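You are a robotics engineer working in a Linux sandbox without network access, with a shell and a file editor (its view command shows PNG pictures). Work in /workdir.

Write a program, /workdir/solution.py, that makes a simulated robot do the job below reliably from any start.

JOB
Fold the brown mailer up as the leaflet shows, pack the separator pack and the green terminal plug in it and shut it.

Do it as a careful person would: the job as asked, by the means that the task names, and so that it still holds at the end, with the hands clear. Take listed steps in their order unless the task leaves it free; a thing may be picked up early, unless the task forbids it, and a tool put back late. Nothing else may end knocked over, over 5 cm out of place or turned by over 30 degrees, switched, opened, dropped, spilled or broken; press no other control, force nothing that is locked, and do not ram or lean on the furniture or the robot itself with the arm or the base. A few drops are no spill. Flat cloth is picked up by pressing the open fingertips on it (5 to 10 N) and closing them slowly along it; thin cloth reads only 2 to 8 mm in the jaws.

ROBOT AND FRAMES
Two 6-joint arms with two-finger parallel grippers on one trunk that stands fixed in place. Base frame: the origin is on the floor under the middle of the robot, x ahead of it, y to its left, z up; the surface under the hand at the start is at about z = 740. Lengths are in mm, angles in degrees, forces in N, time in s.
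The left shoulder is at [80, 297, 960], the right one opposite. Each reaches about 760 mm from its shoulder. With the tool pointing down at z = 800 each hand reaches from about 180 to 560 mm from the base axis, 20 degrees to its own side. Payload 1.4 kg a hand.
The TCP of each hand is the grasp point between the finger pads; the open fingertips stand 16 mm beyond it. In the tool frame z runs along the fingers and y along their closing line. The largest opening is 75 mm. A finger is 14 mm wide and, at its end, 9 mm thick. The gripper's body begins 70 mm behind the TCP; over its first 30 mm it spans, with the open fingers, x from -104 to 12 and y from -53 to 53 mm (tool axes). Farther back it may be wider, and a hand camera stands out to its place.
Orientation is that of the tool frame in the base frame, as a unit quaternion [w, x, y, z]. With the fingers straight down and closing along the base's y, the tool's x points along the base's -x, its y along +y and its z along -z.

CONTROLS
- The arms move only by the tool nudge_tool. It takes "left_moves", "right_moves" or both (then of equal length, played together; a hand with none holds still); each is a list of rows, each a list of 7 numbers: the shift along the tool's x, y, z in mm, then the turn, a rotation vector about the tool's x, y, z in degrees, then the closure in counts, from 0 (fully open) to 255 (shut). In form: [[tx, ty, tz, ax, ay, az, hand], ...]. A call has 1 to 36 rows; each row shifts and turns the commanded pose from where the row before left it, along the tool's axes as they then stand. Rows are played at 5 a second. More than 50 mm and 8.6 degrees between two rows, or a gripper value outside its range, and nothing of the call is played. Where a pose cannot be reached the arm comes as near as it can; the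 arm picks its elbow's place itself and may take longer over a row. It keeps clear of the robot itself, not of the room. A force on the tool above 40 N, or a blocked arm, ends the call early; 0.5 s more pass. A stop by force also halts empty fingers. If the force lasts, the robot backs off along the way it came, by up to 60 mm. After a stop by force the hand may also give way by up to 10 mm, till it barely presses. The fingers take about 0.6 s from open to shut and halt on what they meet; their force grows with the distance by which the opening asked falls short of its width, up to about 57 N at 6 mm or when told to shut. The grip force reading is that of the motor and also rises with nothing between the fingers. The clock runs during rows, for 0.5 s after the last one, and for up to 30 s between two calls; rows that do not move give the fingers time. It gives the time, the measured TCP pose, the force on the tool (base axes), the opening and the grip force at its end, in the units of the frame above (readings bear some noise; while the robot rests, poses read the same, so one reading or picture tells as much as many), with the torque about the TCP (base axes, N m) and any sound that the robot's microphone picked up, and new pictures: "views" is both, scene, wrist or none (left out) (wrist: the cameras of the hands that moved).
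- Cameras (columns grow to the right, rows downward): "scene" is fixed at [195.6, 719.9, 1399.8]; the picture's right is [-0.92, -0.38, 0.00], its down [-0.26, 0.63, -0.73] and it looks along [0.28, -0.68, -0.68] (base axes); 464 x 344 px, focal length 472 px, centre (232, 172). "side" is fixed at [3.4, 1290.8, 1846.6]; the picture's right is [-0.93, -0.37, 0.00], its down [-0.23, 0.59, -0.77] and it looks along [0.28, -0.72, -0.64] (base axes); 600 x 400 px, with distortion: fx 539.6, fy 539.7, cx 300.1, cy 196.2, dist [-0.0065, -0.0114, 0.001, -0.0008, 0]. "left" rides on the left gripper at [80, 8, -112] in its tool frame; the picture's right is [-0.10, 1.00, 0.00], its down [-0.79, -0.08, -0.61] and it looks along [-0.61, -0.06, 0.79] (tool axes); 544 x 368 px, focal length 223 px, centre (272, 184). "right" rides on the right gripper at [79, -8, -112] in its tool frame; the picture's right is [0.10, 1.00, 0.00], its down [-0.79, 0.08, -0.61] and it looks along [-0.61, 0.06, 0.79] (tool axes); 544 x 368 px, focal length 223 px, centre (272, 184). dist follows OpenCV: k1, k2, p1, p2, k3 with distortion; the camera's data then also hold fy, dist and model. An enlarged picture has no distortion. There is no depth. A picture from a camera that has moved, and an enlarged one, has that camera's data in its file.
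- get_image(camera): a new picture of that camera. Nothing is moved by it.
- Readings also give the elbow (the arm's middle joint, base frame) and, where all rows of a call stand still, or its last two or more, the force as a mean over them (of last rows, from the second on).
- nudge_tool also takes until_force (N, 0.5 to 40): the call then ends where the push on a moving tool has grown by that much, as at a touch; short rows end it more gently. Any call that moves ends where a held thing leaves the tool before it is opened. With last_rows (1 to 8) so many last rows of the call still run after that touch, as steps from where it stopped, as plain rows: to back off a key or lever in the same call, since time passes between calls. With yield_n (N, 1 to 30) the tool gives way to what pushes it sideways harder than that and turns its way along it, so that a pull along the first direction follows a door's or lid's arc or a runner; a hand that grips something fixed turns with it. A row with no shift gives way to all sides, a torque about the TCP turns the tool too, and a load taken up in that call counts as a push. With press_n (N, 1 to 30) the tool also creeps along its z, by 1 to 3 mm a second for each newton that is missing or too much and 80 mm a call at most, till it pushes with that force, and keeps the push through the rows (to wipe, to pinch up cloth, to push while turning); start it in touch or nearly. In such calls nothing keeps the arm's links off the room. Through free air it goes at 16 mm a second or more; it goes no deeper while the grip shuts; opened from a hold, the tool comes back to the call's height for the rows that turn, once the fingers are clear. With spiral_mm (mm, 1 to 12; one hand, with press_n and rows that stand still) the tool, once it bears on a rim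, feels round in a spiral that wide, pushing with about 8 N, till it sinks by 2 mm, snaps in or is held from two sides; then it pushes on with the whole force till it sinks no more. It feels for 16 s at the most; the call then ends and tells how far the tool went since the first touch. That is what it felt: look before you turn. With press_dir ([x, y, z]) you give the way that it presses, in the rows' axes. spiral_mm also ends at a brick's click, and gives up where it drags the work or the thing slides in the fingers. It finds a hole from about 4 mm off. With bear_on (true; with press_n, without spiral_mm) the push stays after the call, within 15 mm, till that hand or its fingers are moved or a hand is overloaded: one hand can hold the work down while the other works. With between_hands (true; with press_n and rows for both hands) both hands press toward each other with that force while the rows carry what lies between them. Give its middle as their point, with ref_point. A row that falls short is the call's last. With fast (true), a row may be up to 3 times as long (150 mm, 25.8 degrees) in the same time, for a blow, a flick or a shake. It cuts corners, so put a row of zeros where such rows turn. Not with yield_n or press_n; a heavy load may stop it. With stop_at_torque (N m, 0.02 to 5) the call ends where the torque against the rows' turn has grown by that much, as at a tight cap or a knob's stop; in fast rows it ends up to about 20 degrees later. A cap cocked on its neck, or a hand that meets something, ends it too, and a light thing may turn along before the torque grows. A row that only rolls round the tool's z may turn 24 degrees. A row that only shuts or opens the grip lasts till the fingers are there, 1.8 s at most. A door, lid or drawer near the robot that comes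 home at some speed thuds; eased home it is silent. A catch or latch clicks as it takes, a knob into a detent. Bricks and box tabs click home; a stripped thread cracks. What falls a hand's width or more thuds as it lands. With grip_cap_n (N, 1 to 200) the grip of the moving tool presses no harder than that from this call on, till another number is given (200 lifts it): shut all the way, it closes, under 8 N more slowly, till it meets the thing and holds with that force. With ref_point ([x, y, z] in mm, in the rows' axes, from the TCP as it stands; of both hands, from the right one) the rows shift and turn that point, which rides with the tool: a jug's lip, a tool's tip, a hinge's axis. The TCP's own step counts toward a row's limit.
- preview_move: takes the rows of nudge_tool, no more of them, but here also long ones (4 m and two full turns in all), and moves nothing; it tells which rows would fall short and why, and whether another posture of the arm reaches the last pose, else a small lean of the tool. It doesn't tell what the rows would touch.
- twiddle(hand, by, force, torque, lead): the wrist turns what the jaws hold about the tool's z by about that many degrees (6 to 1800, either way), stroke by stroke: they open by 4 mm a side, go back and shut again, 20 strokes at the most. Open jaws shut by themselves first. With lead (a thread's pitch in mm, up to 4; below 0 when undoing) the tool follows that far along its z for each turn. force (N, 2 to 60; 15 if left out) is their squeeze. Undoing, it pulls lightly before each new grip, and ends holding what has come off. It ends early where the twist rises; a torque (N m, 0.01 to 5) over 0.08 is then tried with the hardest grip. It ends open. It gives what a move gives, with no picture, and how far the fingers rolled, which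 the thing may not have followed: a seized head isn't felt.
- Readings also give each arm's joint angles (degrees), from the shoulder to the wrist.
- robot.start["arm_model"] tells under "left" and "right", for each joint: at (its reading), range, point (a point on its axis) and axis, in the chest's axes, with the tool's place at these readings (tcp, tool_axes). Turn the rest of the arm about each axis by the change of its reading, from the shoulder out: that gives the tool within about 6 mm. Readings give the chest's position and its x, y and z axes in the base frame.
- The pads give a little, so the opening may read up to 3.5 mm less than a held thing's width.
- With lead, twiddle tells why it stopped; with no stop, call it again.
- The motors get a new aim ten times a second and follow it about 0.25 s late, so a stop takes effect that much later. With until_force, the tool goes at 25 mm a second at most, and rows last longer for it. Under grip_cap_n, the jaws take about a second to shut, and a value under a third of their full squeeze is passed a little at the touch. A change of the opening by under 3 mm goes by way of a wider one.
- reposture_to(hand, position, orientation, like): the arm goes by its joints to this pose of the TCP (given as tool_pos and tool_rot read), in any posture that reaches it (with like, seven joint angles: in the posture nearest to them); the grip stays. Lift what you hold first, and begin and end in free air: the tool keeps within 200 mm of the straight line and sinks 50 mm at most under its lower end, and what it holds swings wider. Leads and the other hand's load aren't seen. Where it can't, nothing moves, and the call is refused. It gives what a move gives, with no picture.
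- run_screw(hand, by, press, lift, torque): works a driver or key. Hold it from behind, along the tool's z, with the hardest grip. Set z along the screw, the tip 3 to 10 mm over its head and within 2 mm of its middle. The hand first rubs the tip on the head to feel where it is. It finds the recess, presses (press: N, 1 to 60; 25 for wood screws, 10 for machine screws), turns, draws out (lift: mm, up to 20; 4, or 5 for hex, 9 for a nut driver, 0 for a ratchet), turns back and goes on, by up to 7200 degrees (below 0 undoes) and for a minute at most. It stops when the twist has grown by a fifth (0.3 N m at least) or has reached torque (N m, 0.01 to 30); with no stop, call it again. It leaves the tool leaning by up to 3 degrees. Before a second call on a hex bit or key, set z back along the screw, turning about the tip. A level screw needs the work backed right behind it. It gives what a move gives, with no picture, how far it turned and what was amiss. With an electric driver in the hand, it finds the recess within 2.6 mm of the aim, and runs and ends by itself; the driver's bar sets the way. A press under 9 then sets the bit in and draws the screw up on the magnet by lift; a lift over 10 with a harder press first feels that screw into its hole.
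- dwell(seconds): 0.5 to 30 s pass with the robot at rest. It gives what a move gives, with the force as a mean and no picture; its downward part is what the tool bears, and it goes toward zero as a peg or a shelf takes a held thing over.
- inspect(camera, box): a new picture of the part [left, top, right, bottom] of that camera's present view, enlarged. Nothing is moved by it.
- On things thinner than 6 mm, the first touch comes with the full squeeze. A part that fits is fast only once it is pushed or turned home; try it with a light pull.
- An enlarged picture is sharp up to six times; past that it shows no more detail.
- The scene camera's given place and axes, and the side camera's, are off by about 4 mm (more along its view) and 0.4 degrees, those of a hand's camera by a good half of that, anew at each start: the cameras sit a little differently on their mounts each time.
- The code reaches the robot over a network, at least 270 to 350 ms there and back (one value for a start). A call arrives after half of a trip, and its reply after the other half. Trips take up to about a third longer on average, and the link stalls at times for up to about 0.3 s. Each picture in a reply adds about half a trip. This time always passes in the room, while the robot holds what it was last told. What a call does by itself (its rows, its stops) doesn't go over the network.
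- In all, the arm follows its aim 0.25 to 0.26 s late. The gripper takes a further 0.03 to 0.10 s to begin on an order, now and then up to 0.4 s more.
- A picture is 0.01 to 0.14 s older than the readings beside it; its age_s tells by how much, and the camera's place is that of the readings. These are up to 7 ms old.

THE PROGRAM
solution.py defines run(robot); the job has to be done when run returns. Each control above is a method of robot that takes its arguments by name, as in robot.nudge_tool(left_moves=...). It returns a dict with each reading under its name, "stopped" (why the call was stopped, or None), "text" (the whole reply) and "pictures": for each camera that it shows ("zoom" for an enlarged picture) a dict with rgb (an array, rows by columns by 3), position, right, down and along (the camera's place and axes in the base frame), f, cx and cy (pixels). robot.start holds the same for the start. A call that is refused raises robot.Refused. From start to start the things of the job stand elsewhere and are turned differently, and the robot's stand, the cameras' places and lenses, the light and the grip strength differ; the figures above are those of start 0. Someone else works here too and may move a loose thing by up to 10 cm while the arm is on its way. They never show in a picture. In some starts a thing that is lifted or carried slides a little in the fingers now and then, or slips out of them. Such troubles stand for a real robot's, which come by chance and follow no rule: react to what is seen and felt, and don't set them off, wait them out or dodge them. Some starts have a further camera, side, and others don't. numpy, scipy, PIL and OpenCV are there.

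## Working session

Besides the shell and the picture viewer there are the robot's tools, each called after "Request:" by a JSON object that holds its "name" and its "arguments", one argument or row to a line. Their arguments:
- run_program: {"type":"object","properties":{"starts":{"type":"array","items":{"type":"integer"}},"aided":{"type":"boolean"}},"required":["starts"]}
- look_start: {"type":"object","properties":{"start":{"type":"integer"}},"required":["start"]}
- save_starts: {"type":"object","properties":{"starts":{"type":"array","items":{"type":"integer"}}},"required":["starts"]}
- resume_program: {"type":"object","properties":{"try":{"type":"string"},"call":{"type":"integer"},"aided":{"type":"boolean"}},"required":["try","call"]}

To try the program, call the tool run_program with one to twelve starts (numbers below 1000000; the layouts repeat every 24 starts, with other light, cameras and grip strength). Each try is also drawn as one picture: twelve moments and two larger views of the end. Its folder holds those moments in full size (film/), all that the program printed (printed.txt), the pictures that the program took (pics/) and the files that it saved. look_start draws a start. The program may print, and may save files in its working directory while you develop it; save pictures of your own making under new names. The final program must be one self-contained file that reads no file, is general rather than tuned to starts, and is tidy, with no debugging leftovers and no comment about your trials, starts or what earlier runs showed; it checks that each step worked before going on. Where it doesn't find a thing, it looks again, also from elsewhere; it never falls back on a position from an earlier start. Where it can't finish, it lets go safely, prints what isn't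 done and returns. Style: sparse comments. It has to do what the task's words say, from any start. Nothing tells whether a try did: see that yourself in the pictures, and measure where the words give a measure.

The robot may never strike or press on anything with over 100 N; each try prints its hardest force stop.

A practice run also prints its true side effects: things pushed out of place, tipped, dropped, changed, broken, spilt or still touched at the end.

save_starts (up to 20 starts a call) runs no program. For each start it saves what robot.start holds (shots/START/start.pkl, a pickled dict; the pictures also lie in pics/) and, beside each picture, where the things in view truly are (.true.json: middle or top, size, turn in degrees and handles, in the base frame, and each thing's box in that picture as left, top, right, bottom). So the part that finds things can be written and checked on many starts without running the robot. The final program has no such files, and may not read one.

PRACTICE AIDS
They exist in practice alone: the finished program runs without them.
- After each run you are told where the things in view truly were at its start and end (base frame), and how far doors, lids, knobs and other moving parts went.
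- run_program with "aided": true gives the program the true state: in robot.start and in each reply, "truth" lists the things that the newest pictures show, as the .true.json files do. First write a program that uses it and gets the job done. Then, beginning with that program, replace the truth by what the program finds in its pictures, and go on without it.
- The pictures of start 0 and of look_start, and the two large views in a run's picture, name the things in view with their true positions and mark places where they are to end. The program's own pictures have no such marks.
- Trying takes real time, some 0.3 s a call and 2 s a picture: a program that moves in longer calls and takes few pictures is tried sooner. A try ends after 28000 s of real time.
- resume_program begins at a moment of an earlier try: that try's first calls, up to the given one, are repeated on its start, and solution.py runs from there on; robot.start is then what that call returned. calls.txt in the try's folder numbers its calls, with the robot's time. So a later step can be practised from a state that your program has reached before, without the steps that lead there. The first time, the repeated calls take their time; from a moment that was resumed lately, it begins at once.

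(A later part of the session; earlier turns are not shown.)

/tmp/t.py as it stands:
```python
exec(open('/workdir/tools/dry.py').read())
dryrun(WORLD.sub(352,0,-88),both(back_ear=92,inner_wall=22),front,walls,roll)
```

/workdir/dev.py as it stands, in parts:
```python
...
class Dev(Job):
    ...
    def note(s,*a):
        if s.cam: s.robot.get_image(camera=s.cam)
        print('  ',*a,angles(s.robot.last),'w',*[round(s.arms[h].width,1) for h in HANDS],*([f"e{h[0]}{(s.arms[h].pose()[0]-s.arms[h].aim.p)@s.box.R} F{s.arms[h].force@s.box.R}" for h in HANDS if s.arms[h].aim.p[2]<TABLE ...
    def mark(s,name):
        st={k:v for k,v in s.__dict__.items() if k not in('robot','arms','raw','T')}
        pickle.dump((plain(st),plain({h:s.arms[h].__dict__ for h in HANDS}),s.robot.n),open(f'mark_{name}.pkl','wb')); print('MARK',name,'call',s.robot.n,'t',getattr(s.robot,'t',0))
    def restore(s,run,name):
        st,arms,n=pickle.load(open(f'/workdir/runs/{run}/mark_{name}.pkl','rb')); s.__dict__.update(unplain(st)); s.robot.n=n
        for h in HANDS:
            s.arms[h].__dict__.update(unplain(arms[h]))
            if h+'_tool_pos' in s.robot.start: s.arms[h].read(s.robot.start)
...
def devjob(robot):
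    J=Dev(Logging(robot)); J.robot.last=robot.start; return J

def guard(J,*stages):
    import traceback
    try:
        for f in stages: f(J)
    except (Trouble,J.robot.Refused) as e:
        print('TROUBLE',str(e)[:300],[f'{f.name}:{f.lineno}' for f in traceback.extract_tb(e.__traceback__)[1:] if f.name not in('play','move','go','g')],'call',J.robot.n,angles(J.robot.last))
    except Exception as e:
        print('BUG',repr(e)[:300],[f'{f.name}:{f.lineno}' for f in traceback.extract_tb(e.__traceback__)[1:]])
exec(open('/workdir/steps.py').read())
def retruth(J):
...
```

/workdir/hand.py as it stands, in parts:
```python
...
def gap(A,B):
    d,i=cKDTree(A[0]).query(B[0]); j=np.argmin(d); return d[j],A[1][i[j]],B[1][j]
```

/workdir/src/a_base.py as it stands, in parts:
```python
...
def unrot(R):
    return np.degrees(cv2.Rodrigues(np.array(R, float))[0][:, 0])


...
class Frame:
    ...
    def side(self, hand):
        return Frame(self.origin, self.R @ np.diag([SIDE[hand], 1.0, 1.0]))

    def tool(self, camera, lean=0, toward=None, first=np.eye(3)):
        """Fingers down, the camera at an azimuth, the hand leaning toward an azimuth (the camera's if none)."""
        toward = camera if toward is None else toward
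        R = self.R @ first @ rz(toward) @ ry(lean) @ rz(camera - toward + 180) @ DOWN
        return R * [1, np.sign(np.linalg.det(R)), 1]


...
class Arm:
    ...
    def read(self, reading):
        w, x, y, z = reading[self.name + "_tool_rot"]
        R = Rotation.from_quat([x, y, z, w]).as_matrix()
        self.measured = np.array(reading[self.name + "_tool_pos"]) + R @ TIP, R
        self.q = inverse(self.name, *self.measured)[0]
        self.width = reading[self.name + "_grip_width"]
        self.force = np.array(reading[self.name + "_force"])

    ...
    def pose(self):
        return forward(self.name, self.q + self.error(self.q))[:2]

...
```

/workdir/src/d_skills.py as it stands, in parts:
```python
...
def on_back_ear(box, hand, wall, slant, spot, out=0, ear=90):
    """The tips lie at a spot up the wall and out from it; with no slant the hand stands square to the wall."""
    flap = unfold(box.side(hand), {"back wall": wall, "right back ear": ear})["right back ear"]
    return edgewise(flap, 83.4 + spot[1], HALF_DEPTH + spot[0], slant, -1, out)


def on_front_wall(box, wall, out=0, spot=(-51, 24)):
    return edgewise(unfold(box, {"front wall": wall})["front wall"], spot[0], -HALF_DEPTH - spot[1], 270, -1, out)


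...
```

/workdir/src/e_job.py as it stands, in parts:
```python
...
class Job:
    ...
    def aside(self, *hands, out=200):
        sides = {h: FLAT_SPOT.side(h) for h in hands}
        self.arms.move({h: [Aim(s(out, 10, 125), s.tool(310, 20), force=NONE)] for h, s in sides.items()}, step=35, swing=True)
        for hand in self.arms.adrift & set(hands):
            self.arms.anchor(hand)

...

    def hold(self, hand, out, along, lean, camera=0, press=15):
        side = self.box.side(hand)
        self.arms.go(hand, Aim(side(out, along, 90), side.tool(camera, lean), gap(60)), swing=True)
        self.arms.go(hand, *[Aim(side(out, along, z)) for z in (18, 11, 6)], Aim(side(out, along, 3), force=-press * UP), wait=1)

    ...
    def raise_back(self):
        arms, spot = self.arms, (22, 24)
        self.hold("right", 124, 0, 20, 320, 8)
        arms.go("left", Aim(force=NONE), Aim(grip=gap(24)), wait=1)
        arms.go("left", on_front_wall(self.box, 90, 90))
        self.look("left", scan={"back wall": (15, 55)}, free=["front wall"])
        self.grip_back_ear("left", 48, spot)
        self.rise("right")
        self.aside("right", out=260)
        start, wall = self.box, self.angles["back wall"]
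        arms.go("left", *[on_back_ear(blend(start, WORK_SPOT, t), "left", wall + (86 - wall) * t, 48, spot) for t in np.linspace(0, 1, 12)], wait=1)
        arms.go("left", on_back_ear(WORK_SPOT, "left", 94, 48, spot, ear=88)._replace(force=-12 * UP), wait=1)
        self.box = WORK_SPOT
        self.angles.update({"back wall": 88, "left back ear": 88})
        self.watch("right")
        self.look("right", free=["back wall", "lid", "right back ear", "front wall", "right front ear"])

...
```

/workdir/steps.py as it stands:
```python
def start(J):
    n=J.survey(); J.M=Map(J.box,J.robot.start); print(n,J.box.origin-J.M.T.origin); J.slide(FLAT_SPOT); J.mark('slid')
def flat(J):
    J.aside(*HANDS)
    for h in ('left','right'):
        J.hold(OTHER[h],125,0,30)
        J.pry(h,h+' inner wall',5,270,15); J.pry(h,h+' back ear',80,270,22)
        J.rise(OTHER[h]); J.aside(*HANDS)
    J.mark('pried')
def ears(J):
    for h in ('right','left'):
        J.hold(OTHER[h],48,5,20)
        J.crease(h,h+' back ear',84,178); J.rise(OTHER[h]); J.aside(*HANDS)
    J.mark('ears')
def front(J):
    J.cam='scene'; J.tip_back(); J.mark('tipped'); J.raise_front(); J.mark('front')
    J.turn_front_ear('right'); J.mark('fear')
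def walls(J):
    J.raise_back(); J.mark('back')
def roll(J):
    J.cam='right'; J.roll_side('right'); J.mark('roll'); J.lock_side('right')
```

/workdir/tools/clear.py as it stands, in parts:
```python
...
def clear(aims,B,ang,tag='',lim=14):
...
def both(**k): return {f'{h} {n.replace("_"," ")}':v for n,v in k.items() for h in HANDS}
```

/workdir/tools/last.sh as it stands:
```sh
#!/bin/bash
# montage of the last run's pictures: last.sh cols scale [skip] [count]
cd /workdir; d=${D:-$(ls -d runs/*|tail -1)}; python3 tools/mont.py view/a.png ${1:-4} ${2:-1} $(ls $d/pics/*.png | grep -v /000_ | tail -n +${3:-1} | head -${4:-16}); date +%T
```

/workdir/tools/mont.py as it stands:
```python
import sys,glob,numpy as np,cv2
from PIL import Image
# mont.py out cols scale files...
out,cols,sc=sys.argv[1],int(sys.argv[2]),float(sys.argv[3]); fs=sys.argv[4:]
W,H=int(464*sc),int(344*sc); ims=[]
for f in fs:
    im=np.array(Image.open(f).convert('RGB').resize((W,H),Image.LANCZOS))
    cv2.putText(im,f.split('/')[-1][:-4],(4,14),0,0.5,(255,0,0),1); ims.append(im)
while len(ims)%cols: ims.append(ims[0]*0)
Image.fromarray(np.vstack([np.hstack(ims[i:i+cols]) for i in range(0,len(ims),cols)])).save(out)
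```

```bash
cd /workdir; ls runs | tail -8; ls view | head -30; cat runs/050_start22/printed.txt | tail -70 | cut -c1-260
```

```text
045_start8
046_start22
047_start22
048_start22
049_start22
050_start22
051_start22
052_start22
a.png
b.png
rect.png
s1.png
s2.png
L1 l 172 0.96 err[ 2.4 -1.3] -0.4 | liw=1 | ([353, 0, 741], -88, 0) 
   65.2 ([353, 0, 741], -88, 0) liw=7 w 53.7 74.3
L2 l 189 0.99 err[0.6 0.4] -0.2 | liw=8 | ([353, 0, 741], -88, 0) liw=7
   62.0 ([353, 0, 741], -88, 0) liw=37 lwt=6 w 57.7 74.4
L3 l 193 0.98 err[0.2 0.7] -0.1 | liw=16 | ([353, 0, 741], -88, 0) liw=14
   60.2 ([353, 0, 741], -88, 0) liw=50 w 50.0 74.4
L4 l 189 0.99 err[0.2 0.5] -0.1 | liw=21 | ([353, 0, 741], -88, 0) liw=21
L5 l 173 0.99 err[ 1.9 -0.1] -0.1 | lbe=1 | ([353, 0, 741], -88, 0) liw=21
   64.9 ([353, 0, 741], -88, 0) liw=21 w 35.3 74.4
L6 l 166 0.99 err[0.4 1.6] 0.1 | lbe=0 | ([353, 0, 741], -88, 0) liw=21
   63.5 ([353, 0, 741], -88, 0) liw=21 w 45.1 74.5
L7 l 173 0.99 err[0.2 1.9] 0.1 | lbe=1 | ([353, 0, 741], -88, 0) liw=21
   62.4 ([353, 0, 741], -88, 0) lbe=42 liw=21 w 55.5 74.5
L8 l 161 0.95 err[-0.1  1.9] 0.1 | lbe=16 | ([353, 0, 741], -88, 0) lbe=17 liw=21
L9 r 182 0.99 err[-1.1  1.3] -0.3 | riw=2 | ([353, 0, 741], -88, 0) lbe=17 liw=21
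   62.8 ([353, 0, 741], -88, 0) lbe=17 liw=21 riw=28 rwt=9 w 74.8 59.1
L10 r 177 0.98 err[-0.1  2.9] -0.6 | riw=10 | ([353, 0, 741], -88, 0) lbe=17 liw=21 riw=8
   61.3 ([353, 0, 741], -88, 0) lbe=17 liw=21 riw=40 rwt=5 w 74.8 57.2
L11 r 188 0.99 err[0.4 2.8] -0.6 | riw=17 | ([353, 0, 741], -88, 0) lbe=17 liw=21 riw=15
   60.1 ([353, 0, 741], -88, 0) lbe=17 liw=21 riw=50 w 74.9 51.3
L12 r 174 0.98 err[0.5 2.7] -0.5 | riw=22 | ([353, 0, 741], -88, 0) lbe=17 liw=21 riw=21
L13 r 164 0.98 err[-1.3  2.1] -0.6 | rbe=2 | ([353, 0, 741], -88, 0) lbe=17 liw=21 riw=21
   62.6 ([353, 0, 741], -88, 0) lbe=17 liw=21 rbe=42 riw=21 w 74.9 55.5
L14 r 159 0.98 err[0.2 3.1] -0.6 | rbe=16 | ([354, 0, 741], -88, 0) lbe=17 liw=21 rbe=16 riw=21
   62.9 ([354, 0, 741], -88, 0) lbe=17 liw=21 rbe=60 riw=21 w 74.9 49.0
L15 r 162 0.98 err[0.4 3.1] -0.7 | rbe=26 | ([354, 0, 741], -88, 0) lbe=17 liw=21 rbe=27 riw=21
   59.0 ([354, 0, 741], -88, 0) lbe=17 liw=21 rbe=94 riw=21 w 74.9 26.9
L16 r 180 0.93 err[-0.4  3.6] -0.7 | rbe=49 | ([354, 0, 741], -88, 0) lbe=17 liw=21 rbe=51 riw=21
MARK pried call 283 t 334.3
L17 r 197 0.95 err[-1.1  1.9] -0.2 | rbe=97 | ([354, 0, 741], -88, 0) lbe=16 liw=21 rbe=95 riw=21
L18 r 257 0.96 err[-0.3 -0.5] 0.0 | riw=36 | ([354, 0, 741], -88, 0) lbe=16 liw=21 rbe=95 riw=33
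L19 l 230 0.91 err[ 1.9 -1.9] -0.9 | lbe=97 | ([354, 0, 741], -88, 0) lbe=95 liw=21 rbe=95 riw=33
L20 l 294 0.86 err[ 2.  -3.1] -1.1 | liw=33 | ([354, 0, 741], -88, 0) lbe=95 liw=31 rbe=95 riw=33
MARK ears call 335 t 420.9
L21 r 280 0.98 err[-0.5  3.5] -0.6 | rbe=97 bw=0 | ([354, 0, 741], -88, 0) lbe=95 liw=31 rbe=95 riw=33
   regripped ([393, -5, 741], -134, 0) lbe=95 rbe=90 riw=33 w 74.5 0.9 er[ 0.2 -1.   0.8] F[ 0.9 -5.1  2.2]
   stroke ([374, 2, 742], -124, 1) bw=82 lbe=95 rbe=99 riw=33 w 74.5 0.9 er[-4.5 -1.1  6. ] F[ 3.6 -3.2  8.4]
   tipped ([407, -16, 775], -135, 39) bw=40 lbe=95 l=6 rbe=90 riw=33 w 74.5 0.9 er[-0.1  5.1  0.9] F[ 3.4 -2.1  1.8]
MARK tipped call 358 t 460.2
   before ([407, -16, 775], -134, 39) bw=40 lbe=94 l=6 rbe=90 riw=33 w 64.5 0.9 er[-0.   4.9  1. ] F[ 3.3 -2.8  1.3]
   gripped ([403, -12, 767], -134, 29) bw=29 fw=10 l=6 rbe=90 riw=33 w 1.0 0.9 el[ 0.1 -2.7 -2.4] F[-0.  -3.8  3. ] er[-0.2  4.9  0.9] F[ 3.  -2.5  1. ]
   upright ([376, 53, 742], -46, 1) bw=38 fw=86 lbe=94 liw=30 rbe=90 w 1.0 35.9 el[-0.9 16.3  5.6] F[-2.8  3.2  8. ]
   over ([366, 40, 742], -42, 1) bw=29 fw=144 lbe=94 lfe=-6 liw=30 rbe=90 rfe=-6 w 1.0 35.9 el[2.2 2.4 4.8] F[-3.5 -1.8  4.8]
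   rest ([357, 40, 758], -44, 19) bw=30 fw=87 lbe=94 liw=30 rbe=90 w 40.5 35.9 el[-4.1 -0.6  4.2] F[-4.4  0.3  2.2]
   over ([374, 50, 759], -43, 20) bw=34 fw=127 lbe=94 liw=30 rbe=90 w 0.9 35.9 el[-1.2 -3.7 21.6] F[-4.3 -3.  10.2]
   rest ([359, 41, 753], -44, 13) bw=36 fw=78 lbe=94 liw=30 rbe=90 w 40.3 35.9 el[-4.5 -0.4 -3. ] F[-2.4  1.1 -0.1]
L22 r 158 0.63 err[-1.2  4.7] -0.4 | bw=27 fw=97 | ([360, 40, 746], -44, 6) bw=35 fw=83 lbe=94 liw=30 rbe=90
MARK front call 400 t 574.0
   over ([351, 54, 747], -43, 3) bw=35 fw=89 lbe=94 liw=30 rbe=90 rfe=98 riw=57 row=2 rwt=3 w 1.5 0.0 el[-16.4   1.5 -13.2] F[-1.9 -0.6  1.4] er[15.6  8.2  5.4] F[6.8 4.6 1.9]
L23 r 239 0.66 err[0.2 3.9] 0.3 | rfe=58 fw=91 | ([360, 44, 744], -44, 3) bw=34 fw=86 lbe=94 liw=30 rbe=90 rfe=54 riw=25
MARK fear call 410 t 591.4
L24 lr 834 0.78 err[0.4 2.3] 0.5 | bw=33 fw=88 | ([360, 45, 741], -45, 0) bw=34 fw=87 lbe=94 liw=30 rbe=90 rfe=54 riw=25
L25 l 343 0.82 err[-0.4 -0.6] 0.2 | lbe=90 bw=32 | ([360, 45, 741], -45, 0) bw=34 fw=87 lbe=94 liw=30 rbe=90
L26 r 287 0.77 err[ 3.3 -0.5] -0.6 | bw=77 l=-0 rbe=89 fw=88 rfe=55 | ([391, 22, 741], -89, 0) bw=76 fw=87 lbe=90 liw=30 rfe=54 riw=25
MARK back call 432 t 620.7
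   (0, 40, 0, 35, 20) ([391, 22, 741], -89, 0) bw=77 fw=87 lbe=90 liw=30 rfe=54 riw=34 w 0.9 0.1 el[-11.3  -7.7  -6.2] F[-1.9 -0.1 10.4] er[ 1.9 -3.5 -1.1] F[ 2.5  2.1 -3. ]
   (10, 40, 0, 35, 20) ([391, 22, 741], -89, 0) bw=77 fw=87 lbe=90 liw=30 rfe=54 riw=40 row=6 rwt=3 w 0.9 0.1 el[-11.3  -7.7  -6.3] F[-1.6  1.2 11.8] er[ 0.2 -0.1  1.6] F[ 1.7  0.3 -3.4]
   (22, 40, 0, 35, 20) ([391, 22, 741], -89, 0) bw=77 fw=83 lbe=90 liw=30 rbe=90 rfe=54 riw=48 row=13 rwt=6 w 0.9 0.1 el[-11.3  -7.8  -6.4] F[-1.  -0.2 11.3] er[ 1.2 -0.7 -1.6] F[ 1.7 -0.7 -4.1]
   (35, 40, 0, 30, 20) ([391, 22, 741], -89, 0) bw=77 fw=75 lbe=90 liw=30 rbe=90 rfe=56 riw=54 row=24 rwt=8 w 0.9 0.1 el[-11.2  -7.8  -6.5] F[-0.5 -0.4  9.3] er[ 1.  -2.1 -0.9] F[ 0.5  0.6 -3.9]
   (50, 40, 0, 25, 20) ([391, 22, 741], -89, 0) bw=77 lbe=90 liw=30 rbe=90 rfe=62 riw=57 row=41 rwt=9 w 0.9 0.1 el[-11.3  -7.9  -6.6] F[-0.3  0.9  9.7] er[ 2.4 -1.7 -2.1] F[ 0.7  0.3 -4.1]
   (65, 42, 10, 25, 20) ([391, 22, 741], -89, 0) bw=77 lbe=90 liw=30 rbe=90 rfe=72 riw=58 row=56 rwt=9 w 0.9 9.8 el[-11.4  -7.8  -6.7] F[-0.8 -0.4  8.7] er[ 3.2 -1.4 -2.5] F[ 3.3 -4.2  1.1]
   (80, 45, 35, 25, 20) ([391, 22, 741], -90, 0) bw=77 lbe=90 liw=30 rbe=90 rfe=78 riw=61 row=67 rwt=10 w 0.9 34.8 el[-11.4  -7.9  -6.8] F[-1.7  0.4  9.1] er[ 3.4 -1.2 -2.8] F[ 3.4 -3.5  1.8]
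   (90, 50, 54, 25, 18) ([391, 22, 741], -90, 0) bw=78 lbe=90 liw=30 rbe=90 rfe=83 riw=64 row=76 rwt=10 w 0.9 53.6 el[-11.4  -7.9  -6.9] F[-2.1  0.6  9.8] er[ 2.7 -0.9 -1.8] F[ 3.7 -3.2  1.2]
   (90, 65, 54, 25, 16) ([391, 22, 741], -90, 0) bw=78 lbe=90 liw=30 rbe=90 rfe=85 riw=68 row=80 rwt=11 w 0.9 53.6 el[-11.4  -8.   -7. ] F[-0.2 -0.  10.3] er[ 1.5 -0.4 -0.6] F[ 3.3 -3.1  2.1]
   (90, 90, 52, 22, 14) ([391, 22, 741], -90, 0) bw=78 fw=65 lbe=90 liw=30 rbe=90 rfe=88 riw=83 row=86 rwt=12 w 0.9 51.7 el[-11.4  -8.   -7.1] F[-1.5  0.4  9.3] er[-1.7  0.4  0.9] F[ 4.6 -2.8  2.4]
   (44, 46, 44, 14) ([390, 22, 741], -90, 0) bw=78 fw=66 lbe=90 liw=30 rbe=92 rfe=89 riw=109 row=88 rwt=11 w 0.9 44.0 el[-11.3  -8.1  -7.2] F[-0.8  0.5  9.4] er[-2.1  3.6  2.9] F[ 3.  -3.   2.3]
   (50, 34, 37, 7) ([390, 22, 741], -90, 0) bw=78 fw=66 lbe=90 liw=30 rbe=91 rfe=90 riw=121 row=90 rwt=11 w 0.9 37.2 el[-11.7  -8.3  -7.5] F[-0.9 -0.   8.9] er[-3.9  4.5  6. ] F[ 3.4 -2.   3.1]
TROUBLE stopped in row 3 (right hand): the held thing left the tool; the commanded pose is now the measured one ['roll:21', 'roll_side:242'] call 474 ([390, 23, 741], -90, 0) bw=78 fw=66 lbe=90 liw=30 rbe=90 rfe=90 riw=117 row=90 rwt=23
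```

```bash
cd /workdir; cat hand.py; time python3 /tmp/t.py
```

```text
from lib import *
from scipy.spatial import cKDTree, ConvexHull
def boxv(x,y,z): return np.array([(a,b,c) for a in x for b in y for c in z],float)
def cylv(c,ax,r,l0,l1,n=12):
    ax=unit(ax); u=unit(np.cross(ax,[.3,.5,.8])); v=np.cross(ax,u)
    return np.array([c+ax*l+r*(u*np.cos(a)+v*np.sin(a)) for l in (l0,l1) for a in np.arange(n)*2*np.pi/n])
def finger_parts():
    tip=np.array([(6,0,16),(-5,0,16),(6,4,16),(-5,4,16),(8,0,-10),(-27,0,-10),(8,9,-10),(-27,8,-10)],float)
    mid=np.array([(8,0,-10),(-27,0,-10),(8,9,-10),(-27,8,-10),(10,0,-45),(-58,0,-45),(10,26,-45),(-58,14,-45)],float)
    top=np.array([(10,0,-45),(-58,0,-45),(10,26,-45),(-58,14,-45),(11,0,-68),(-92,0,-60),(-92,0,-68),(11,32,-58),(11,32,-68),(-92,18,-60),(-92,18,-68)],float)
    return [tip,mid,top]
def hand_parts(h,w):
    P={}
    for s in (1,-1):
        for i,f in enumerate(finger_parts()): P[f'f{i}{"+-"[s<0]}']=(f+[0,w/2,0])*[1,s,1]
    P['body']=boxv((-104,12),(-53,53),(-100,-70)); P['motor']=cylv(np.array([-44.,0,0]),[0,0,1],29,-195,-100)
    P['lug']=boxv((-102,-72),(-16,16),(-125,-100))
    cy=8 if h=='left' else -8
    P['cam']=boxv((-13,13),(-13,13),(-24,0))@Ry(-37.6).T+[80,cy,-112]; P['stick']=boxv((-5,80),(cy-4,cy+4),(-128,-120))
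    return P
def surf(V,step=5):
    out=[]
    for t in V[ConvexHull(V).simplices]:
        n=int(max(np.linalg.norm(t-np.roll(t,1,0),axis=1))/step)+1
        i,j=np.mgrid[:n+1,:n+1]; m=i+j<=n; a,b=i[m]/n,j[m]/n
        out.append(t[0]+a[:,None]*(t[1]-t[0])+b[:,None]*(t[2]-t[0]))
    out=np.vstack(out); return out[np.unique(np.round(out/(step*.6)),axis=0,return_index=True)[1]]
_c={}
def cloud(h,p,R,w=0,arm=True):
    if (h,w) not in _c:
        P=hand_parts(h,w); S={k:surf(v) for k,v in P.items()}; _c[h,w]=np.vstack(list(S.values())),np.concatenate([[k]*len(v) for k,v in S.items()])
    X,L=_c[h,w]; X=X@R.T+p
    if arm:
        q=ik(h,p,R)[0]; _,_,ps,ax=fk(h,q,True); a5=ax[4]*SIGN[h][4]
        for n,V in (('j5',cylv(ps[4],a5,30,28,75)),('j4',cylv(ps[3],ax[3],32,-35,35)),('l4',cylv(ps[4]+a5*50,ps[3]-ps[4],28,0,85)),('fore',cylv(ps[3],ps[2]+unit(np.cross(ps[3]-ps[2],ax[3]))*60-ps[3],28,0,250))):
            S=surf(V,9); X=np.vstack([X,S]); L=np.r_[L,[n]*len(S)]
    return X,L
def gap(A,B):
    d,i=cKDTree(A[0]).query(B[0]); j=np.argmin(d); return d[j],A[1][i[j]],B[1][j]
DRY ['front:16', 'tip_back:160']  {'rmargin': 7}
DRY ['roll:21', 'lock_side:253']  {'rBAR': 176}
MARK tipped 56
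MARK front 133
DRY ['front:17', 'turn_front_ear:204']  {'l:f1--fw': 0}
DRY ['front:17', 'turn_front_ear:206']  {'l:f1--fw': 0, 'r:f1--rfe': 0}
DRY ['front:17', 'turn_front_ear:208']  {'l:f1--fw': 0, 'r:f2--rfe': 0}
MARK fear 151
DRY ['raise_back:213', 'hold:122']  {'l:f1--fw': 0, 'gap j5-body': 6}
DRY ['raise_back:213', 'hold:123']  {'l:f1--fw': 0, 'gap body-f2+': 6, 'r:f1+-rfe': 2, 'gap body-body': 0}
DRY ['walls:19', 'raise_back:214']  {'l:f1--fw': 0, 'r:f1+-rfe': 2, 'gap body-body': 0}
DRY ['walls:19', 'raise_back:215']  {'r:f1+-rfe': 2, 'gap body-body': 2}
DRY ['raise_back:217', 'grip_back_ear:142']  {'r:f1+-rfe': 2}
DRY ['raise_back:217', 'grip_back_ear:144']  {'r:f1+-rfe': 2, 'l:body-l': 1, 'l:body-llw': 1}
DRY ['grip_back_ear:145', 'settle:330']  {'r:f1+-rfe': 2}
DRY ['grip_back_ear:145', 'settle:330']  {'l:body-l': 1, 'l:body-llw': 1, 'r:f1+-rfe': 2}
DRY ['grip_back_ear:145', 'settle:330']  {'r:f1+-rfe': 2}
DRY ['raise_back:218', 'rise:126']  {'r:f1+-rfe': 1}
DRY ['walls:19', 'raise_back:221']  {'l:f1+-l': 0, 'l:f1--l': 0, 'l:f1+-bw': 0}
DRY ['walls:19', 'raise_back:222']  {'l:f1--l': 0, 'l:f1--bw': 0, 'l:f1+-l': 0}
MARK back 187
MARK roll 206
DRY ['roll:21', 'lock_side:253']  {'r:f1+-rfe': 0}
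real	0m56.773s
user	0m56.604s
sys	0m0.281s
```

```bash
cd /workdir; cat > /tmp/c.py <<'E'
exec(open('/workdir/tools/clear.py').read())
B=BEND_SPOT; ang={**both(back_ear=92,inner_wall=22),'front wall':88,'back wall':31,'right front ear':87}
L=on_front_wall(B,90)._replace(grip=255); L2=on_back_ear(B,'left',31,48,(22,24))._replace(grip=200)
s=B.side('right')
for cam,lean,tow,u,v,w in ((270,30,0,125,0,0),(270,35,0,128,0,0),(270,40,0,128,0,0),(280,35,0,128,0,0),(255,40,345,128,0,0),(300,35,0,128,0,0)):
    a=Aim(s(u,v,3),s.tool(cam,lean,tow),gap(w))
    clear({'left':L,'right':a},B,ang,(cam,lean,tow)); clear({'left':L2,'right':a},B,ang,'   ')
E
python3 /tmp/c.py
```

```text
(270, 30, 0) l m47 q[50, 38, 101, 41, 90, 5] fw:0f0- | r m-14 q[24, 89, 14, 89, 62, -24] row:0f0- rwt:13f0- | gap 69 body body
    l m44 q[16, 37, 107, 44, 75, 59] l:4body tf:9body lbe:6f1- llw:4body | r m-14 q[24, 89, 14, 89, 62, -24] row:0f0- rwt:13f0- | gap 153 body body
(270, 35, 0) l m47 q[50, 38, 101, 41, 90, 5] fw:0f0- | r m-23 q[22, 90, 14, 92, 58, -27] row:0f0- rwt:10f0- riw:13f0- | gap 81 l4 fore
    l m44 q[16, 37, 107, 44, 75, 59] l:4body tf:9body lbe:6f1- llw:4body | r m-23 q[22, 90, 14, 92, 58, -27] row:0f0- rwt:10f0- riw:13f0- | gap 164 body body
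(270, 40, 0) l m47 q[50, 38, 101, 41, 90, 5] fw:0f0- | r m-30 q[21, 91, 14, 94, 54, -30] row:0f0- rwt:9f0- riw:12f0- | gap 88 l4 fore
    l m44 q[16, 37, 107, 44, 75, 59] l:4body tf:9body lbe:6f1- llw:4body | r m-30 q[21, 91, 14, 94, 54, -30] row:0f0- rwt:9f0- riw:12f0- | gap 173 body body
(280, 35, 0) l m47 q[50, 38, 101, 41, 90, 5] fw:0f0- | r m-20 q[23, 89, 14, 92, 58, -36] row:0f0- rwt:9f0- riw:12f0- | gap 77 l4 fore
    l m44 q[16, 37, 107, 44, 75, 59] l:4body tf:9body lbe:6f1- llw:4body | r m-20 q[23, 89, 14, 92, 58, -36] row:0f0- rwt:9f0- riw:12f0- | gap 150 body body
(255, 40, 345) l m47 q[50, 38, 101, 41, 90, 5] fw:0f0- | r m15 q[19, 77, 41, 71, 51, -14] row:0f0- rwt:8f0- riw:10f0- | gap 86 body body
    l m44 q[16, 37, 107, 44, 75, 59] l:4body tf:9body lbe:6f1- llw:4body | r m15 q[19, 77, 41, 71, 51, -14] row:0f0- rwt:8f0- riw:10f0- | gap 187 body body
(300, 35, 0) l m47 q[50, 38, 101, 41, 90, 5] fw:0f0- | r m-12 q[24, 88, 14, 92, 58, -55] row:0f0- rwt:8f0- riw:11f0- | gap 67 body body
    l m44 q[16, 37, 107, 44, 75, 59] l:4body tf:9body lbe:6f1- llw:4body | r m-12 q[24, 88, 14, 92, 58, -55] row:0f0- rwt:8f0- riw:11f0- | gap 128 body body
```

```bash
cd /workdir; python3 - <<'E'
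import re
p='src/e_job.py'; s=open(p).read()
s=s.replace('''    def hold(self, hand, out, along, lean, camera=0, press=15):
        side = self.box.side(hand)
        self.arms.go(hand, Aim(side(out, along, 90), side.tool(camera, lean), gap(60)), swing=True)''','''    def hold(self, hand, out, along, attitude, width=60, press=15):
        side = self.box.side(hand)
        self.arms.go(hand, Aim(side(out, along, 90), side.tool(*attitude), gap(width)), swing=True)''')
s=s.replace('self.hold("right", 124, 0, 20, 320, 8)','self.hold("right", 122, 0, (255, 40, 345), 0, 6)')
open(p,'w').write(s)
p='steps.py'; s=open(p).read()
s=s.replace("J.hold(OTHER[h],125,0,30)","J.hold(OTHER[h],125,0,(0,30))").replace("J.hold(OTHER[h],48,5,20)","J.hold(OTHER[h],48,5,(0,20))")
open(p,'w').write(s)
E
```

```text
(no output)
```

Request:
{"name": "resume_program", "arguments": {
  "try": "050_start22",
  "call": 283,
  "aided": true
}}

```text
start 22: the program ran to its end; ended at 685 s after 217 calls; force stops 0; side effects: spares box left back ear is still touched; spares box right side is still touched; spares box right inner is still touched; picture: runs/053_start22/film.png
truly, at the start (base frame, mm): brown mailer middle [365.0, -53.0, 741.0], turned -98.0 degrees; separator pack middle [488.0, 231.0, 749.0], turned 111.0 degrees; brown mailer inside top [369.0, -54.0, 742.0], turned -98.0 degrees; green terminal plug middle [605.0, -225.0, 749.0], turned -74.0 degrees; brown mailer left front ear middle [298.0, 64.0, 741.0], turned to -0.0 degrees (shut 90.0, open 0.0); brown mailer left wall top middle [385.0, 94.0, 741.0], turned to 0.0 degrees (shut 90.0, open 0.0); brown mailer left outer wall middle [381.0, 62.0, 741.0], turned to -0.0 degrees (shut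 90.0, open 0.0); brown mailer left inner wall middle [389.0, 125.0, 741.0], turned to 0.0 degrees (shut 90.0, open 0.0); brown mailer front wall middle [283.0, -42.0, 741.0], turned to 0.0 degrees (shut 90.0, open 0.0); brown mailer left back ear middle [461.0, 42.0, 741.0], turned to 0.0 degrees (shut 90.0, open 0.0); brown mailer back wall middle [448.0, -64.0, 741.0], turned to -0.0 degrees (shut 90.0, open 0.0); brown mailer left lid wing middle [544.0, 23.0, 741.0], turned to 0.0 degrees (shut 90.0, open 0.0); brown mailer right front ear middle [269.0, -148.0, 741.0], turned to -0.0 degrees (shut 90.0, open 0.0); brown mailer right outer wall middle [349.0, -168.0, 741.0], turned to -0.0 degrees (shut 90.0, open 0.0); brown mailer lid middle [529.0, -76.0, 741.0], turned to -0.0 degrees (shut 90.0, open 0.0); brown mailer right inner wall middle [340.0, -231.0, 741.0], turned to 0.0 degrees (shut 90.0, open 0.0)
truly, at the end (base frame, mm): brown mailer middle [433.0, 12.0, 741.0], turned -90.0 degrees; separator pack middle [492.0, 232.0, 749.0], turned 114.0 degrees; brown mailer inside top [437.0, 12.0, 742.0], turned -90.0 degrees; green terminal plug middle [605.0, -226.0, 749.0], turned -74.0 degrees; brown mailer left back ear middle [462.0, 96.0, 769.0], turned to 89.7 degrees (shut 90.0, open 0.0); brown mailer right outer wall middle [433.0, -73.0, 771.0], turned to 90.4 degrees (shut 90.0, open 0.0); brown mailer right inner wall middle [433.0, -69.0, 774.0], turned to 124.2 degrees (shut 90.0, open 0.0); brown mailer right front ear middle [402.0, -71.0, 770.0], turned to 90.0 degrees (shut 90.0, open 0.0); brown mailer right back ear middle [462.0, -71.0, 769.0], turned to 90.0 degrees (shut 90.0, open 0.0); brown mailer right wall top middle [433.0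, -71.0, 802.0], turned to 55.4 degrees (shut 90.0, open 0.0); brown mailer left outer wall middle [433.0, 128.0, 742.0], turned to 1.5 degrees (shut 90.0, open 0.0); brown mailer left wall top middle [432.0, 161.0, 743.0], turned to 0.7 degrees (shut 90.0, open 0.0); brown mailer left lid wing middle [485.0, 112.0, 855.0], turned to -0.4 degrees (shut 90.0, open 0.0); brown mailer back wall middle [486.0, 12.0, 771.0], turned to 91.4 degrees (shut 90.0, open 0.0); brown mailer front wall middle [378.0, 12.0, 771.0], turned to 87.8 degrees (shut 90.0, open 0.0); brown mailer left inner wall middle [432.0, 190.0, 754.0], turned to 21.3 degrees (shut 90.0, open 0.0)
truly, parts that move: brown mailer left front ear turns from 90 (shut) to 0 (open) degrees: -0 at the start, -11.7 to 1 on the way, -1.1 at the end; brown mailer left wall top turns from 90 (shut) to 0 (open) degrees: 0 at the start, 0 to 1 on the way, 0.7 at the end; brown mailer left outer wall turns from 90 (shut) to 0 (open) degrees: -0 at the start, -0 to 1.7 on the way, 1.5 at the end; brown mailer left inner wall turns from 90 (shut) to 0 (open) degrees: 0 at the start, 0 to 21.5 on the way, 21.3 at the end; brown mailer front wall turns from 90 (shut) to 0 (open) degrees: 0 at the start, 0 to 146.7 on the way, 87.8 at the end; brown mailer left back ear turns from 90 (shut) to 0 (open) degrees: 0 at the start, 0 to 170.7 on the way, 89.7 at the end; brown mailer back wall turns from 90 (shut) to 0 (open) degrees: -0 at the start, -0.3 to 92.1 on the way, 91.4 at the end; brown mailer left lid wing turns from 90 (shut) to 0 (open) degrees: 0 at the start, -0.4 to 1.1 on the way, -0.4 at the end
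over ([369, 50, 742], -43, 1) bw=26 fw=145 lbe=93 lfe=-7 liw=21 rbe=90 rfe=-7 riw=20 w 1.4 74.9 el[-0.1  3.3  1.2] F[-1.8 -2.2  5.7]
L26 r 293 0.81 err[ 0.1 -0. ] -0.3 | bw=29 fw=93 | ([357, 42, 741], -45, 0) bw=30 fw=92 lbe=93 liw=21 rbe=90 riw=20
MARK front call 434 t 596.6
   over ([358, 42, 741], -45, 0) bw=30 fw=91 lbe=93 liw=21 rbe=90 rfe=157 riw=20 w 1.4 0.1 el[-1.5 -5.1 -0.9] F[-1.3 -0.3 11.2] er[ 3.5  0.  -4.7] F[ 3.8  6.4 -3.2]
L27 r 351 0.87 err[-0.5 -0.9] -0.2 | rfe=88 fw=93 | ([358, 42, 741], -45, 0) bw=30 fw=91 lbe=93 liw=21 rbe=90 rfe=88 riw=19
MARK fear call 444 t 615.4
L28 l 230 0.79 err[1.6 0.3] 0.5 | bw=29 fw=90 | ([358, 42, 741], -45, 0) bw=30 fw=88 lbe=93 rbe=90 rfe=88 riw=19
L29 l 221 0.89 err[ 0.2 -0.1] -0.3 | lbe=95 bw=29 | ([358, 42, 741], -45, 0) bw=30 fw=88 lbe=93 rbe=90 rfe=88 riw=19
L30 r 432 0.85 err[-0.2 -0.2] -0.3 | bw=91 l=-0 rbe=90 fw=89 rfe=88 | ([433, 11, 741], -90, 0) bw=92 fw=88 lbe=90 liw=21 rfe=88 riw=19
MARK back call 473 t 655.9
   up ([433, 12, 741], -90, 0) bw=92 lbe=90 low=2 rbe=90 rfe=89 riw=50 rlw=-3 row=83 rwt=12 w 0.9 54.2 el[-1.9 -4.5  1.1] F[ 0.3 -0.2 13.9] er[ 4.5 -0.7 -3.3] F[ 3.6 -4.2  2.8]
   over ([433, 12, 741], -90, 0) bw=92 lbe=90 low=2 rbe=90 rfe=89 riw=105 rlw=-3 row=88 rwt=8 w 0.9 44.8 el[-2.  -4.4  1.2] F[-0.3 -0.2 15.7] er[0.  7.9 8.6] F[ 3.2 -4.9  5.4]
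   (50, 34, 38, 7) ([433, 12, 741], -90, 0) fw=88 lbe=90 low=2 rbe=90 rfe=89 riw=123 rlw=-3 row=89 rwt=8 w 0.9 37.5 el[-2.  -4.2  1.3] F[-0.5 -0.3 16.5] er[-2.   9.8  7.6] F[ 3.2 -2.2  3. ]
   (58, 26, 32, 2) ([433, 12, 741], -90, 0) bw=92 fw=88 lbe=90 low=2 rbe=90 rfe=90 riw=136 row=90 rwt=8 w 0.9 31.5 el[-2.1 -4.6  1.2] F[-0.7  0.1 14.1] er[-4.8  8.1  5.4] F[ 4.  -2.7  2.6]
   (70, 22, 17, 0) ([433, 12, 741], -90, 0) bw=92 fw=88 lbe=90 low=2 rbe=90 rfe=90 riw=137 row=90 rwt=24 w 0.9 17.4 el[-2.  -4.6  1.3] F[-0.1  0.5 13.1] er[-2.6  6.7  6.3] F[ 4.1 -3.3  3.9]
MARK roll call 492 t 676.3
   12 N ([433, 12, 741], -90, 0) bw=92 fw=88 lbe=90 rbe=90 rfe=90 riw=128 row=90 rwt=51 w 0.9 6.0 el[-2.  -4.5  1.3] F[-1.4  0.6 13.4] er[0.2 8.5 5.9] F[-1.7  2.1  2.7]
   press 15 ([433, 12, 741], -90, 0) bw=92 fw=88 lbe=90 rbe=90 rfe=90 riw=125 row=90 rwt=54 w 0.9 5.4 el[-2.  -4.5  1.3] F[-0.5  0.6 13. ] er[-1.5  3.3  1.5] F[-0.2  1.2 12. ]
TROUBLE stopped in row 6 (right hand): the arm was blocked; the commanded pose is now the measured one ['roll:21', 'lock_side:253'] call 500 ([433, 12, 741], -90, 0) bw=91 fw=88 lbe=90 rbe=90 rfe=90 riw=124 row=90 rwt=55
```

```bash
cd /workdir; ls runs/053_start22/pics | tail -12; n=$(ls runs/053_start22/pics/*.png | grep -v /000_ | wc -l); bash tools/last.sh 3 1 $((n-5)) 6; tail -5 runs/053_start22/calls.txt | cut -c1-200
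```

```text
533_right.json
533_right.png
536_right.json
536_right.png
539_right.json
539_right.png
543_right.json
543_right.png
546_right.json
546_right.png
549_right.json
549_right.png
12:55:00
496 679.7 s preview_move
497 681.7 s nudge_tool
498 682.0 s get_image
499 682.4 s preview_move
500 684.9 s nudge_tool
```

View /workdir/view/a.png

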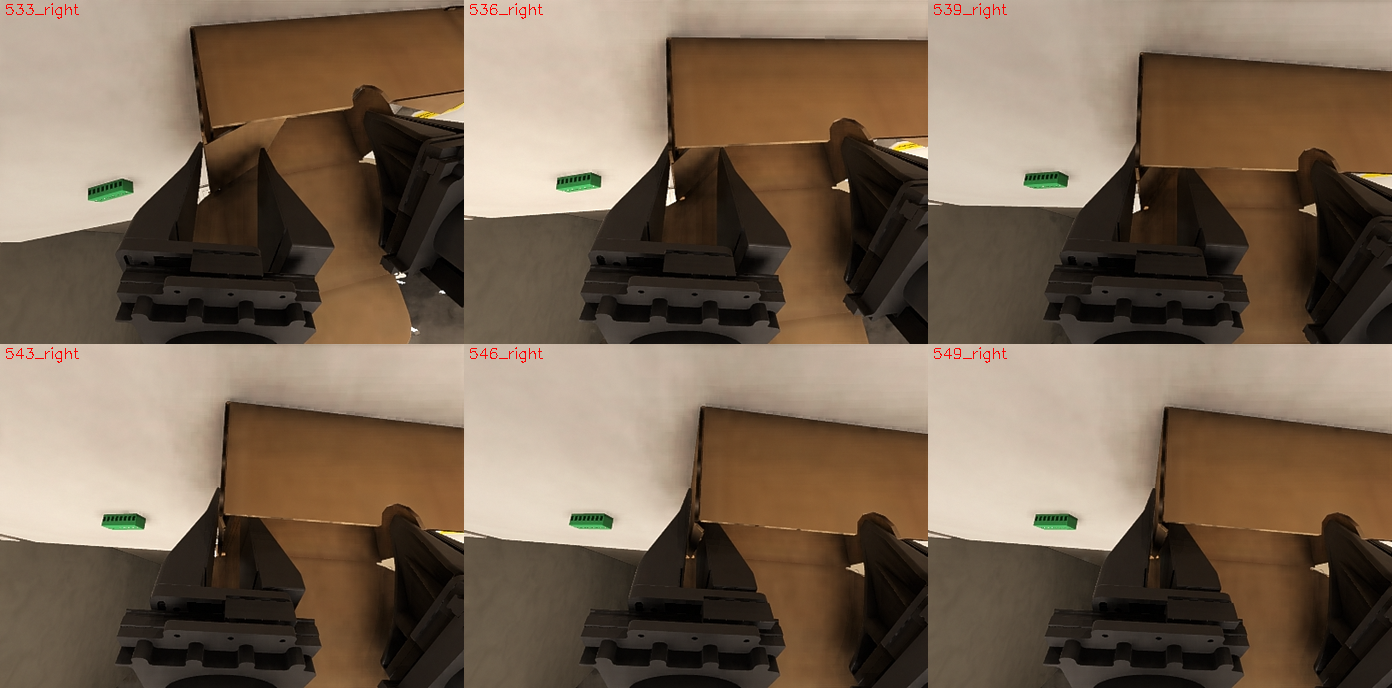

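View /workdir/runs/053_start22/film.png

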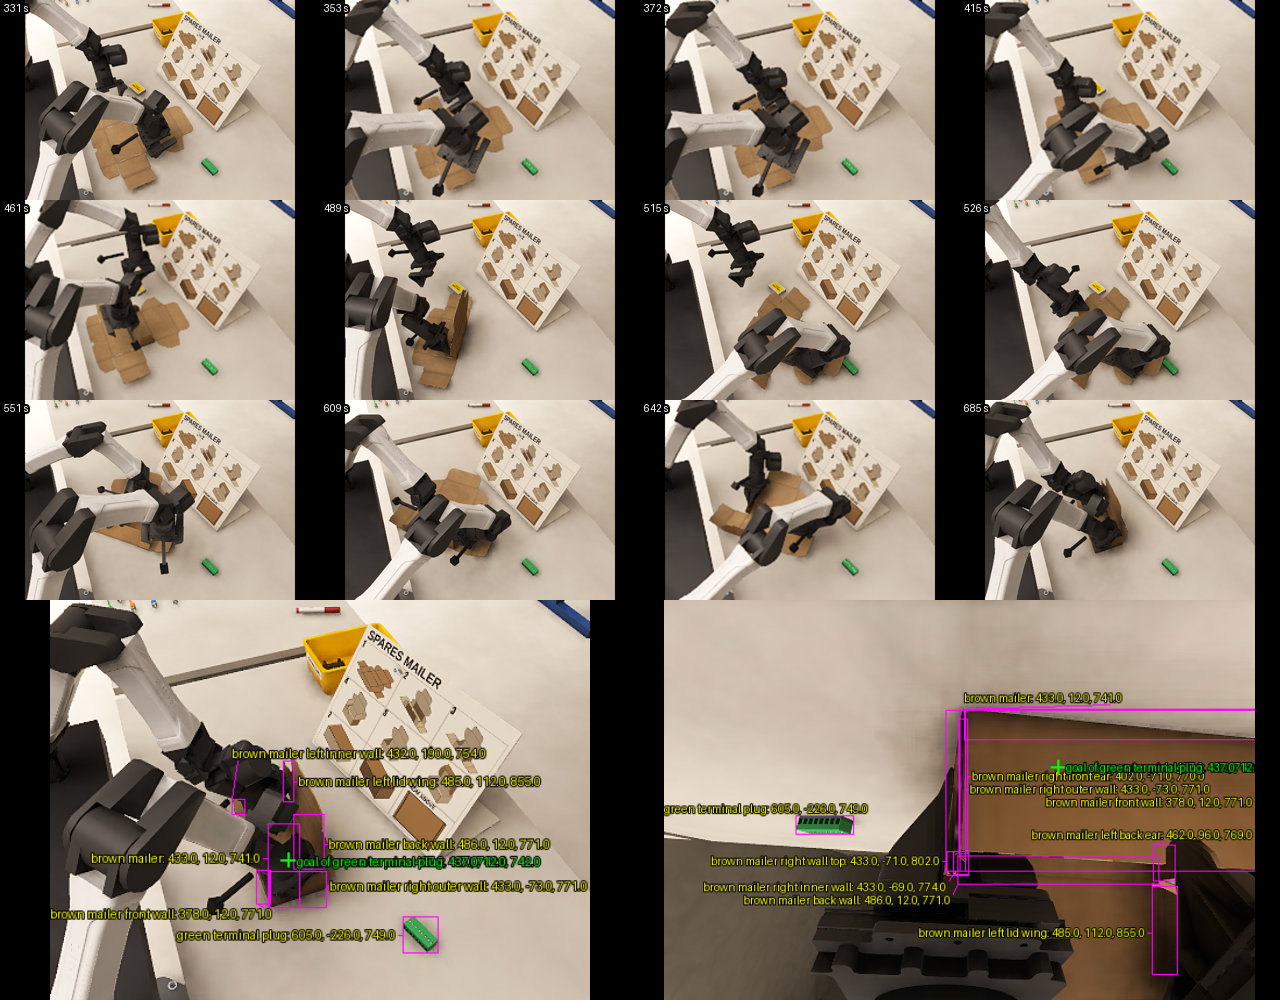

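```bash
cd /workdir
cat > solution.py <<'E'
exec(open('/workdir/dev.py').read())
def lock(J,hand='right'):
    arms, side = J.arms, J.box.side(hand)
    def tilted(t,press=6): return Aim(side(*np.array([83,-6,41])+ry(t)@[0,0,-22]), side.tool(270,33,first=ry(t)), SHUT, -press*UP)
    for cap in (20,200):
        arms.go(hand, tilted(0), step=6, wait=5, grip_cap_n=cap, slippery=True); J.note('cap',cap)
        for t in (-8,-16,-24,-32):
            arms.go(hand, tilted(t), turn=3, wait=2, slippery=True); J.note(t, 'dR',unrot(arms[hand].pose()[1]@arms[hand].aim.R.T)@side.R)
        arms.go(hand, tilted(0), turn=4, wait=2, slippery=True); J.note(0)
def run(robot):
    J=devjob(robot); J.restore('053_start22','roll'); J.cam='right'
    guard(J,lock)
E
cat > /tmp/c.py <<'E'
exec(open('/workdir/tools/clear.py').read())
B=WORLD.sub(433,12,-90); ang={**both(back_ear=90),'front wall':88,'back wall':91,'right front ear':90,'left inner wall':22}
L=on_back_ear(B,'left',92,48,(22,24))._replace(grip=255)
s=B.side('right')
for t in (0,-16,-32):
    a=Aim(s(*np.array([83,-6,41])+ry(t)@[0,0,-22]), s.tool(270,33,first=ry(t)),gap(6-t/2))
    clear({'left':L,'right':a},B,ang,t)
E
python3 /tmp/c.py
```

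```text
0 l m53 q[34, 34, 122, -14, 113, 26] l:7body tf:11body lbe:0f0+ llw:7body | r m61 q[37, 34, 114, 4, 109, 32] fw:9f2+ rfe:3f1- rbe:4f0- | gap 42 j5 j5
-16 l m53 q[34, 34, 122, -14, 113, 26] l:7body tf:11body lbe:0f0+ llw:7body | r m56 q[42, 40, 103, 19, 122, 32] b:13f0+ fw:2f2+ rfe:1f0+ rbe:6f0+ | gap 2 j5 j5
-32 l m53 q[34, 34, 122, -14, 113, 26] l:7body tf:11body lbe:0f0+ llw:7body | r m44 q[46, 50, 89, 36, 134, 34] b:11f0+ fw:0f2+ rfe:0f0+ rbe:5f0+ row:11f0+ | gap 0 j5 l4
```

```bash
cd /workdir; cat > /tmp/c.py <<'E'
exec(open('/workdir/tools/clear.py').read())
B=WORLD.sub(433,12,-90); ang={**both(back_ear=90),'front wall':88,'back wall':91,'right front ear':90,'left inner wall':22}
s=B.side('right')
for v,lean,z in ((0,30,21),(4,33,25),(0,28,25)):
  for t in (0,-16,-32):
    a=Aim(s(*np.array([83,v,41])+ry(t)@[0,0,z-41]), s.tool(270,lean,first=ry(t)),gap(6-t/2))
    clear({'right':a},B,ang,(v,lean,z,t))
E
python3 /tmp/c.py
```

```text
(0, 30, 21, 0) r m65 q[36, 35, 110, 10, 107, 32] l:4body tf:12body rfe:3f1- rbe:3f0- rlw:4body
(0, 30, 21, -16) r m58 q[40, 42, 98, 25, 120, 32] fw:11f2+ l:4body tf:11body rfe:1f0+ rbe:3f0+ rlw:4body
(0, 30, 21, -32) r m45 q[44, 52, 83, 42, 133, 35] b:13f0+ fw:0body l:4body tf:6body rfe:0f0+ rbe:0f0+ row:13f0+ rlw:7body
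(4, 33, 25, 0) r m63 q[36, 34, 112, 6, 109, 31] l:6body tf:11body rfe:3f0- rbe:3f0- rlw:6body
(4, 33, 25, -16) r m56 q[41, 41, 100, 21, 122, 31] fw:13f2+ l:6body tf:10body rfe:3f1- rbe:3f0+ rlw:6body
(4, 33, 25, -32) r m44 q[45, 51, 85, 38, 134, 33] fw:0body l:6body tf:6body rfe:3f1- rbe:1f0+ rlw:12body
(0, 28, 25, 0) r m68 q[35, 36, 107, 13, 106, 32] l:0body tf:7body rfe:3f0- rbe:3f0- rlw:1body
(0, 28, 25, -16) r m59 q[40, 43, 95, 29, 119, 33] l:0body tf:5body rfe:2f0+ rbe:4f0+ rlw:0body
(0, 28, 25, -32) r m41 q[44, 54, 79, 47, 132, 36] fw:4body l:0body tf:2body rfe:2f0+ rbe:2f0+ rlw:7body
```

```bash
cd /workdir; cat > solution.py <<'E'
exec(open('/workdir/dev.py').read())
def lock(J,hand='right'):
    arms, side = J.arms, J.box.side(hand)
    def tilted(t,press=6): return Aim(side(*np.array([83,1,42])+ry(t)@[0,0,-21]), side.tool(270,31,first=ry(t)), SHUT, -press*UP)
    arms.go(hand, tilted(0), step=6, wait=5, grip_cap_n=20, slippery=True); J.note('clamped')
    arms.go('left', Aim(force=NONE), Aim(grip=gap(24)), wait=1)
    arms.go('left', on_back_ear(J.box,'left',92,38,(22,24),80)); J.aside('left',out=260); J.note('left off'); J.mark('clamped')
    for cap in (20,200):
        arms.go(hand, tilted(0), step=6, wait=5, grip_cap_n=cap, slippery=True); J.note('cap',cap)
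        for t in (-8,-16,-24,-30):
            arms.go(hand, tilted(t), turn=3, wait=2, slippery=True); J.note(t, 'dR',unrot(arms[hand].pose()[1]@arms[hand].aim.R.T)@side.R)
        arms.go(hand, tilted(0), turn=4, wait=2, slippery=True); J.note(0)
def run(robot):
    J=devjob(robot); J.restore('053_start22','roll'); J.cam='right'
    guard(J,lock)
E
sed -i 's/if s.arms\[h\].aim.p\[2\]<TABLE+118\]/if s.arms[h].aim.p[2]<TABLE+100]/' dev.py
```

```text
(no output)
```

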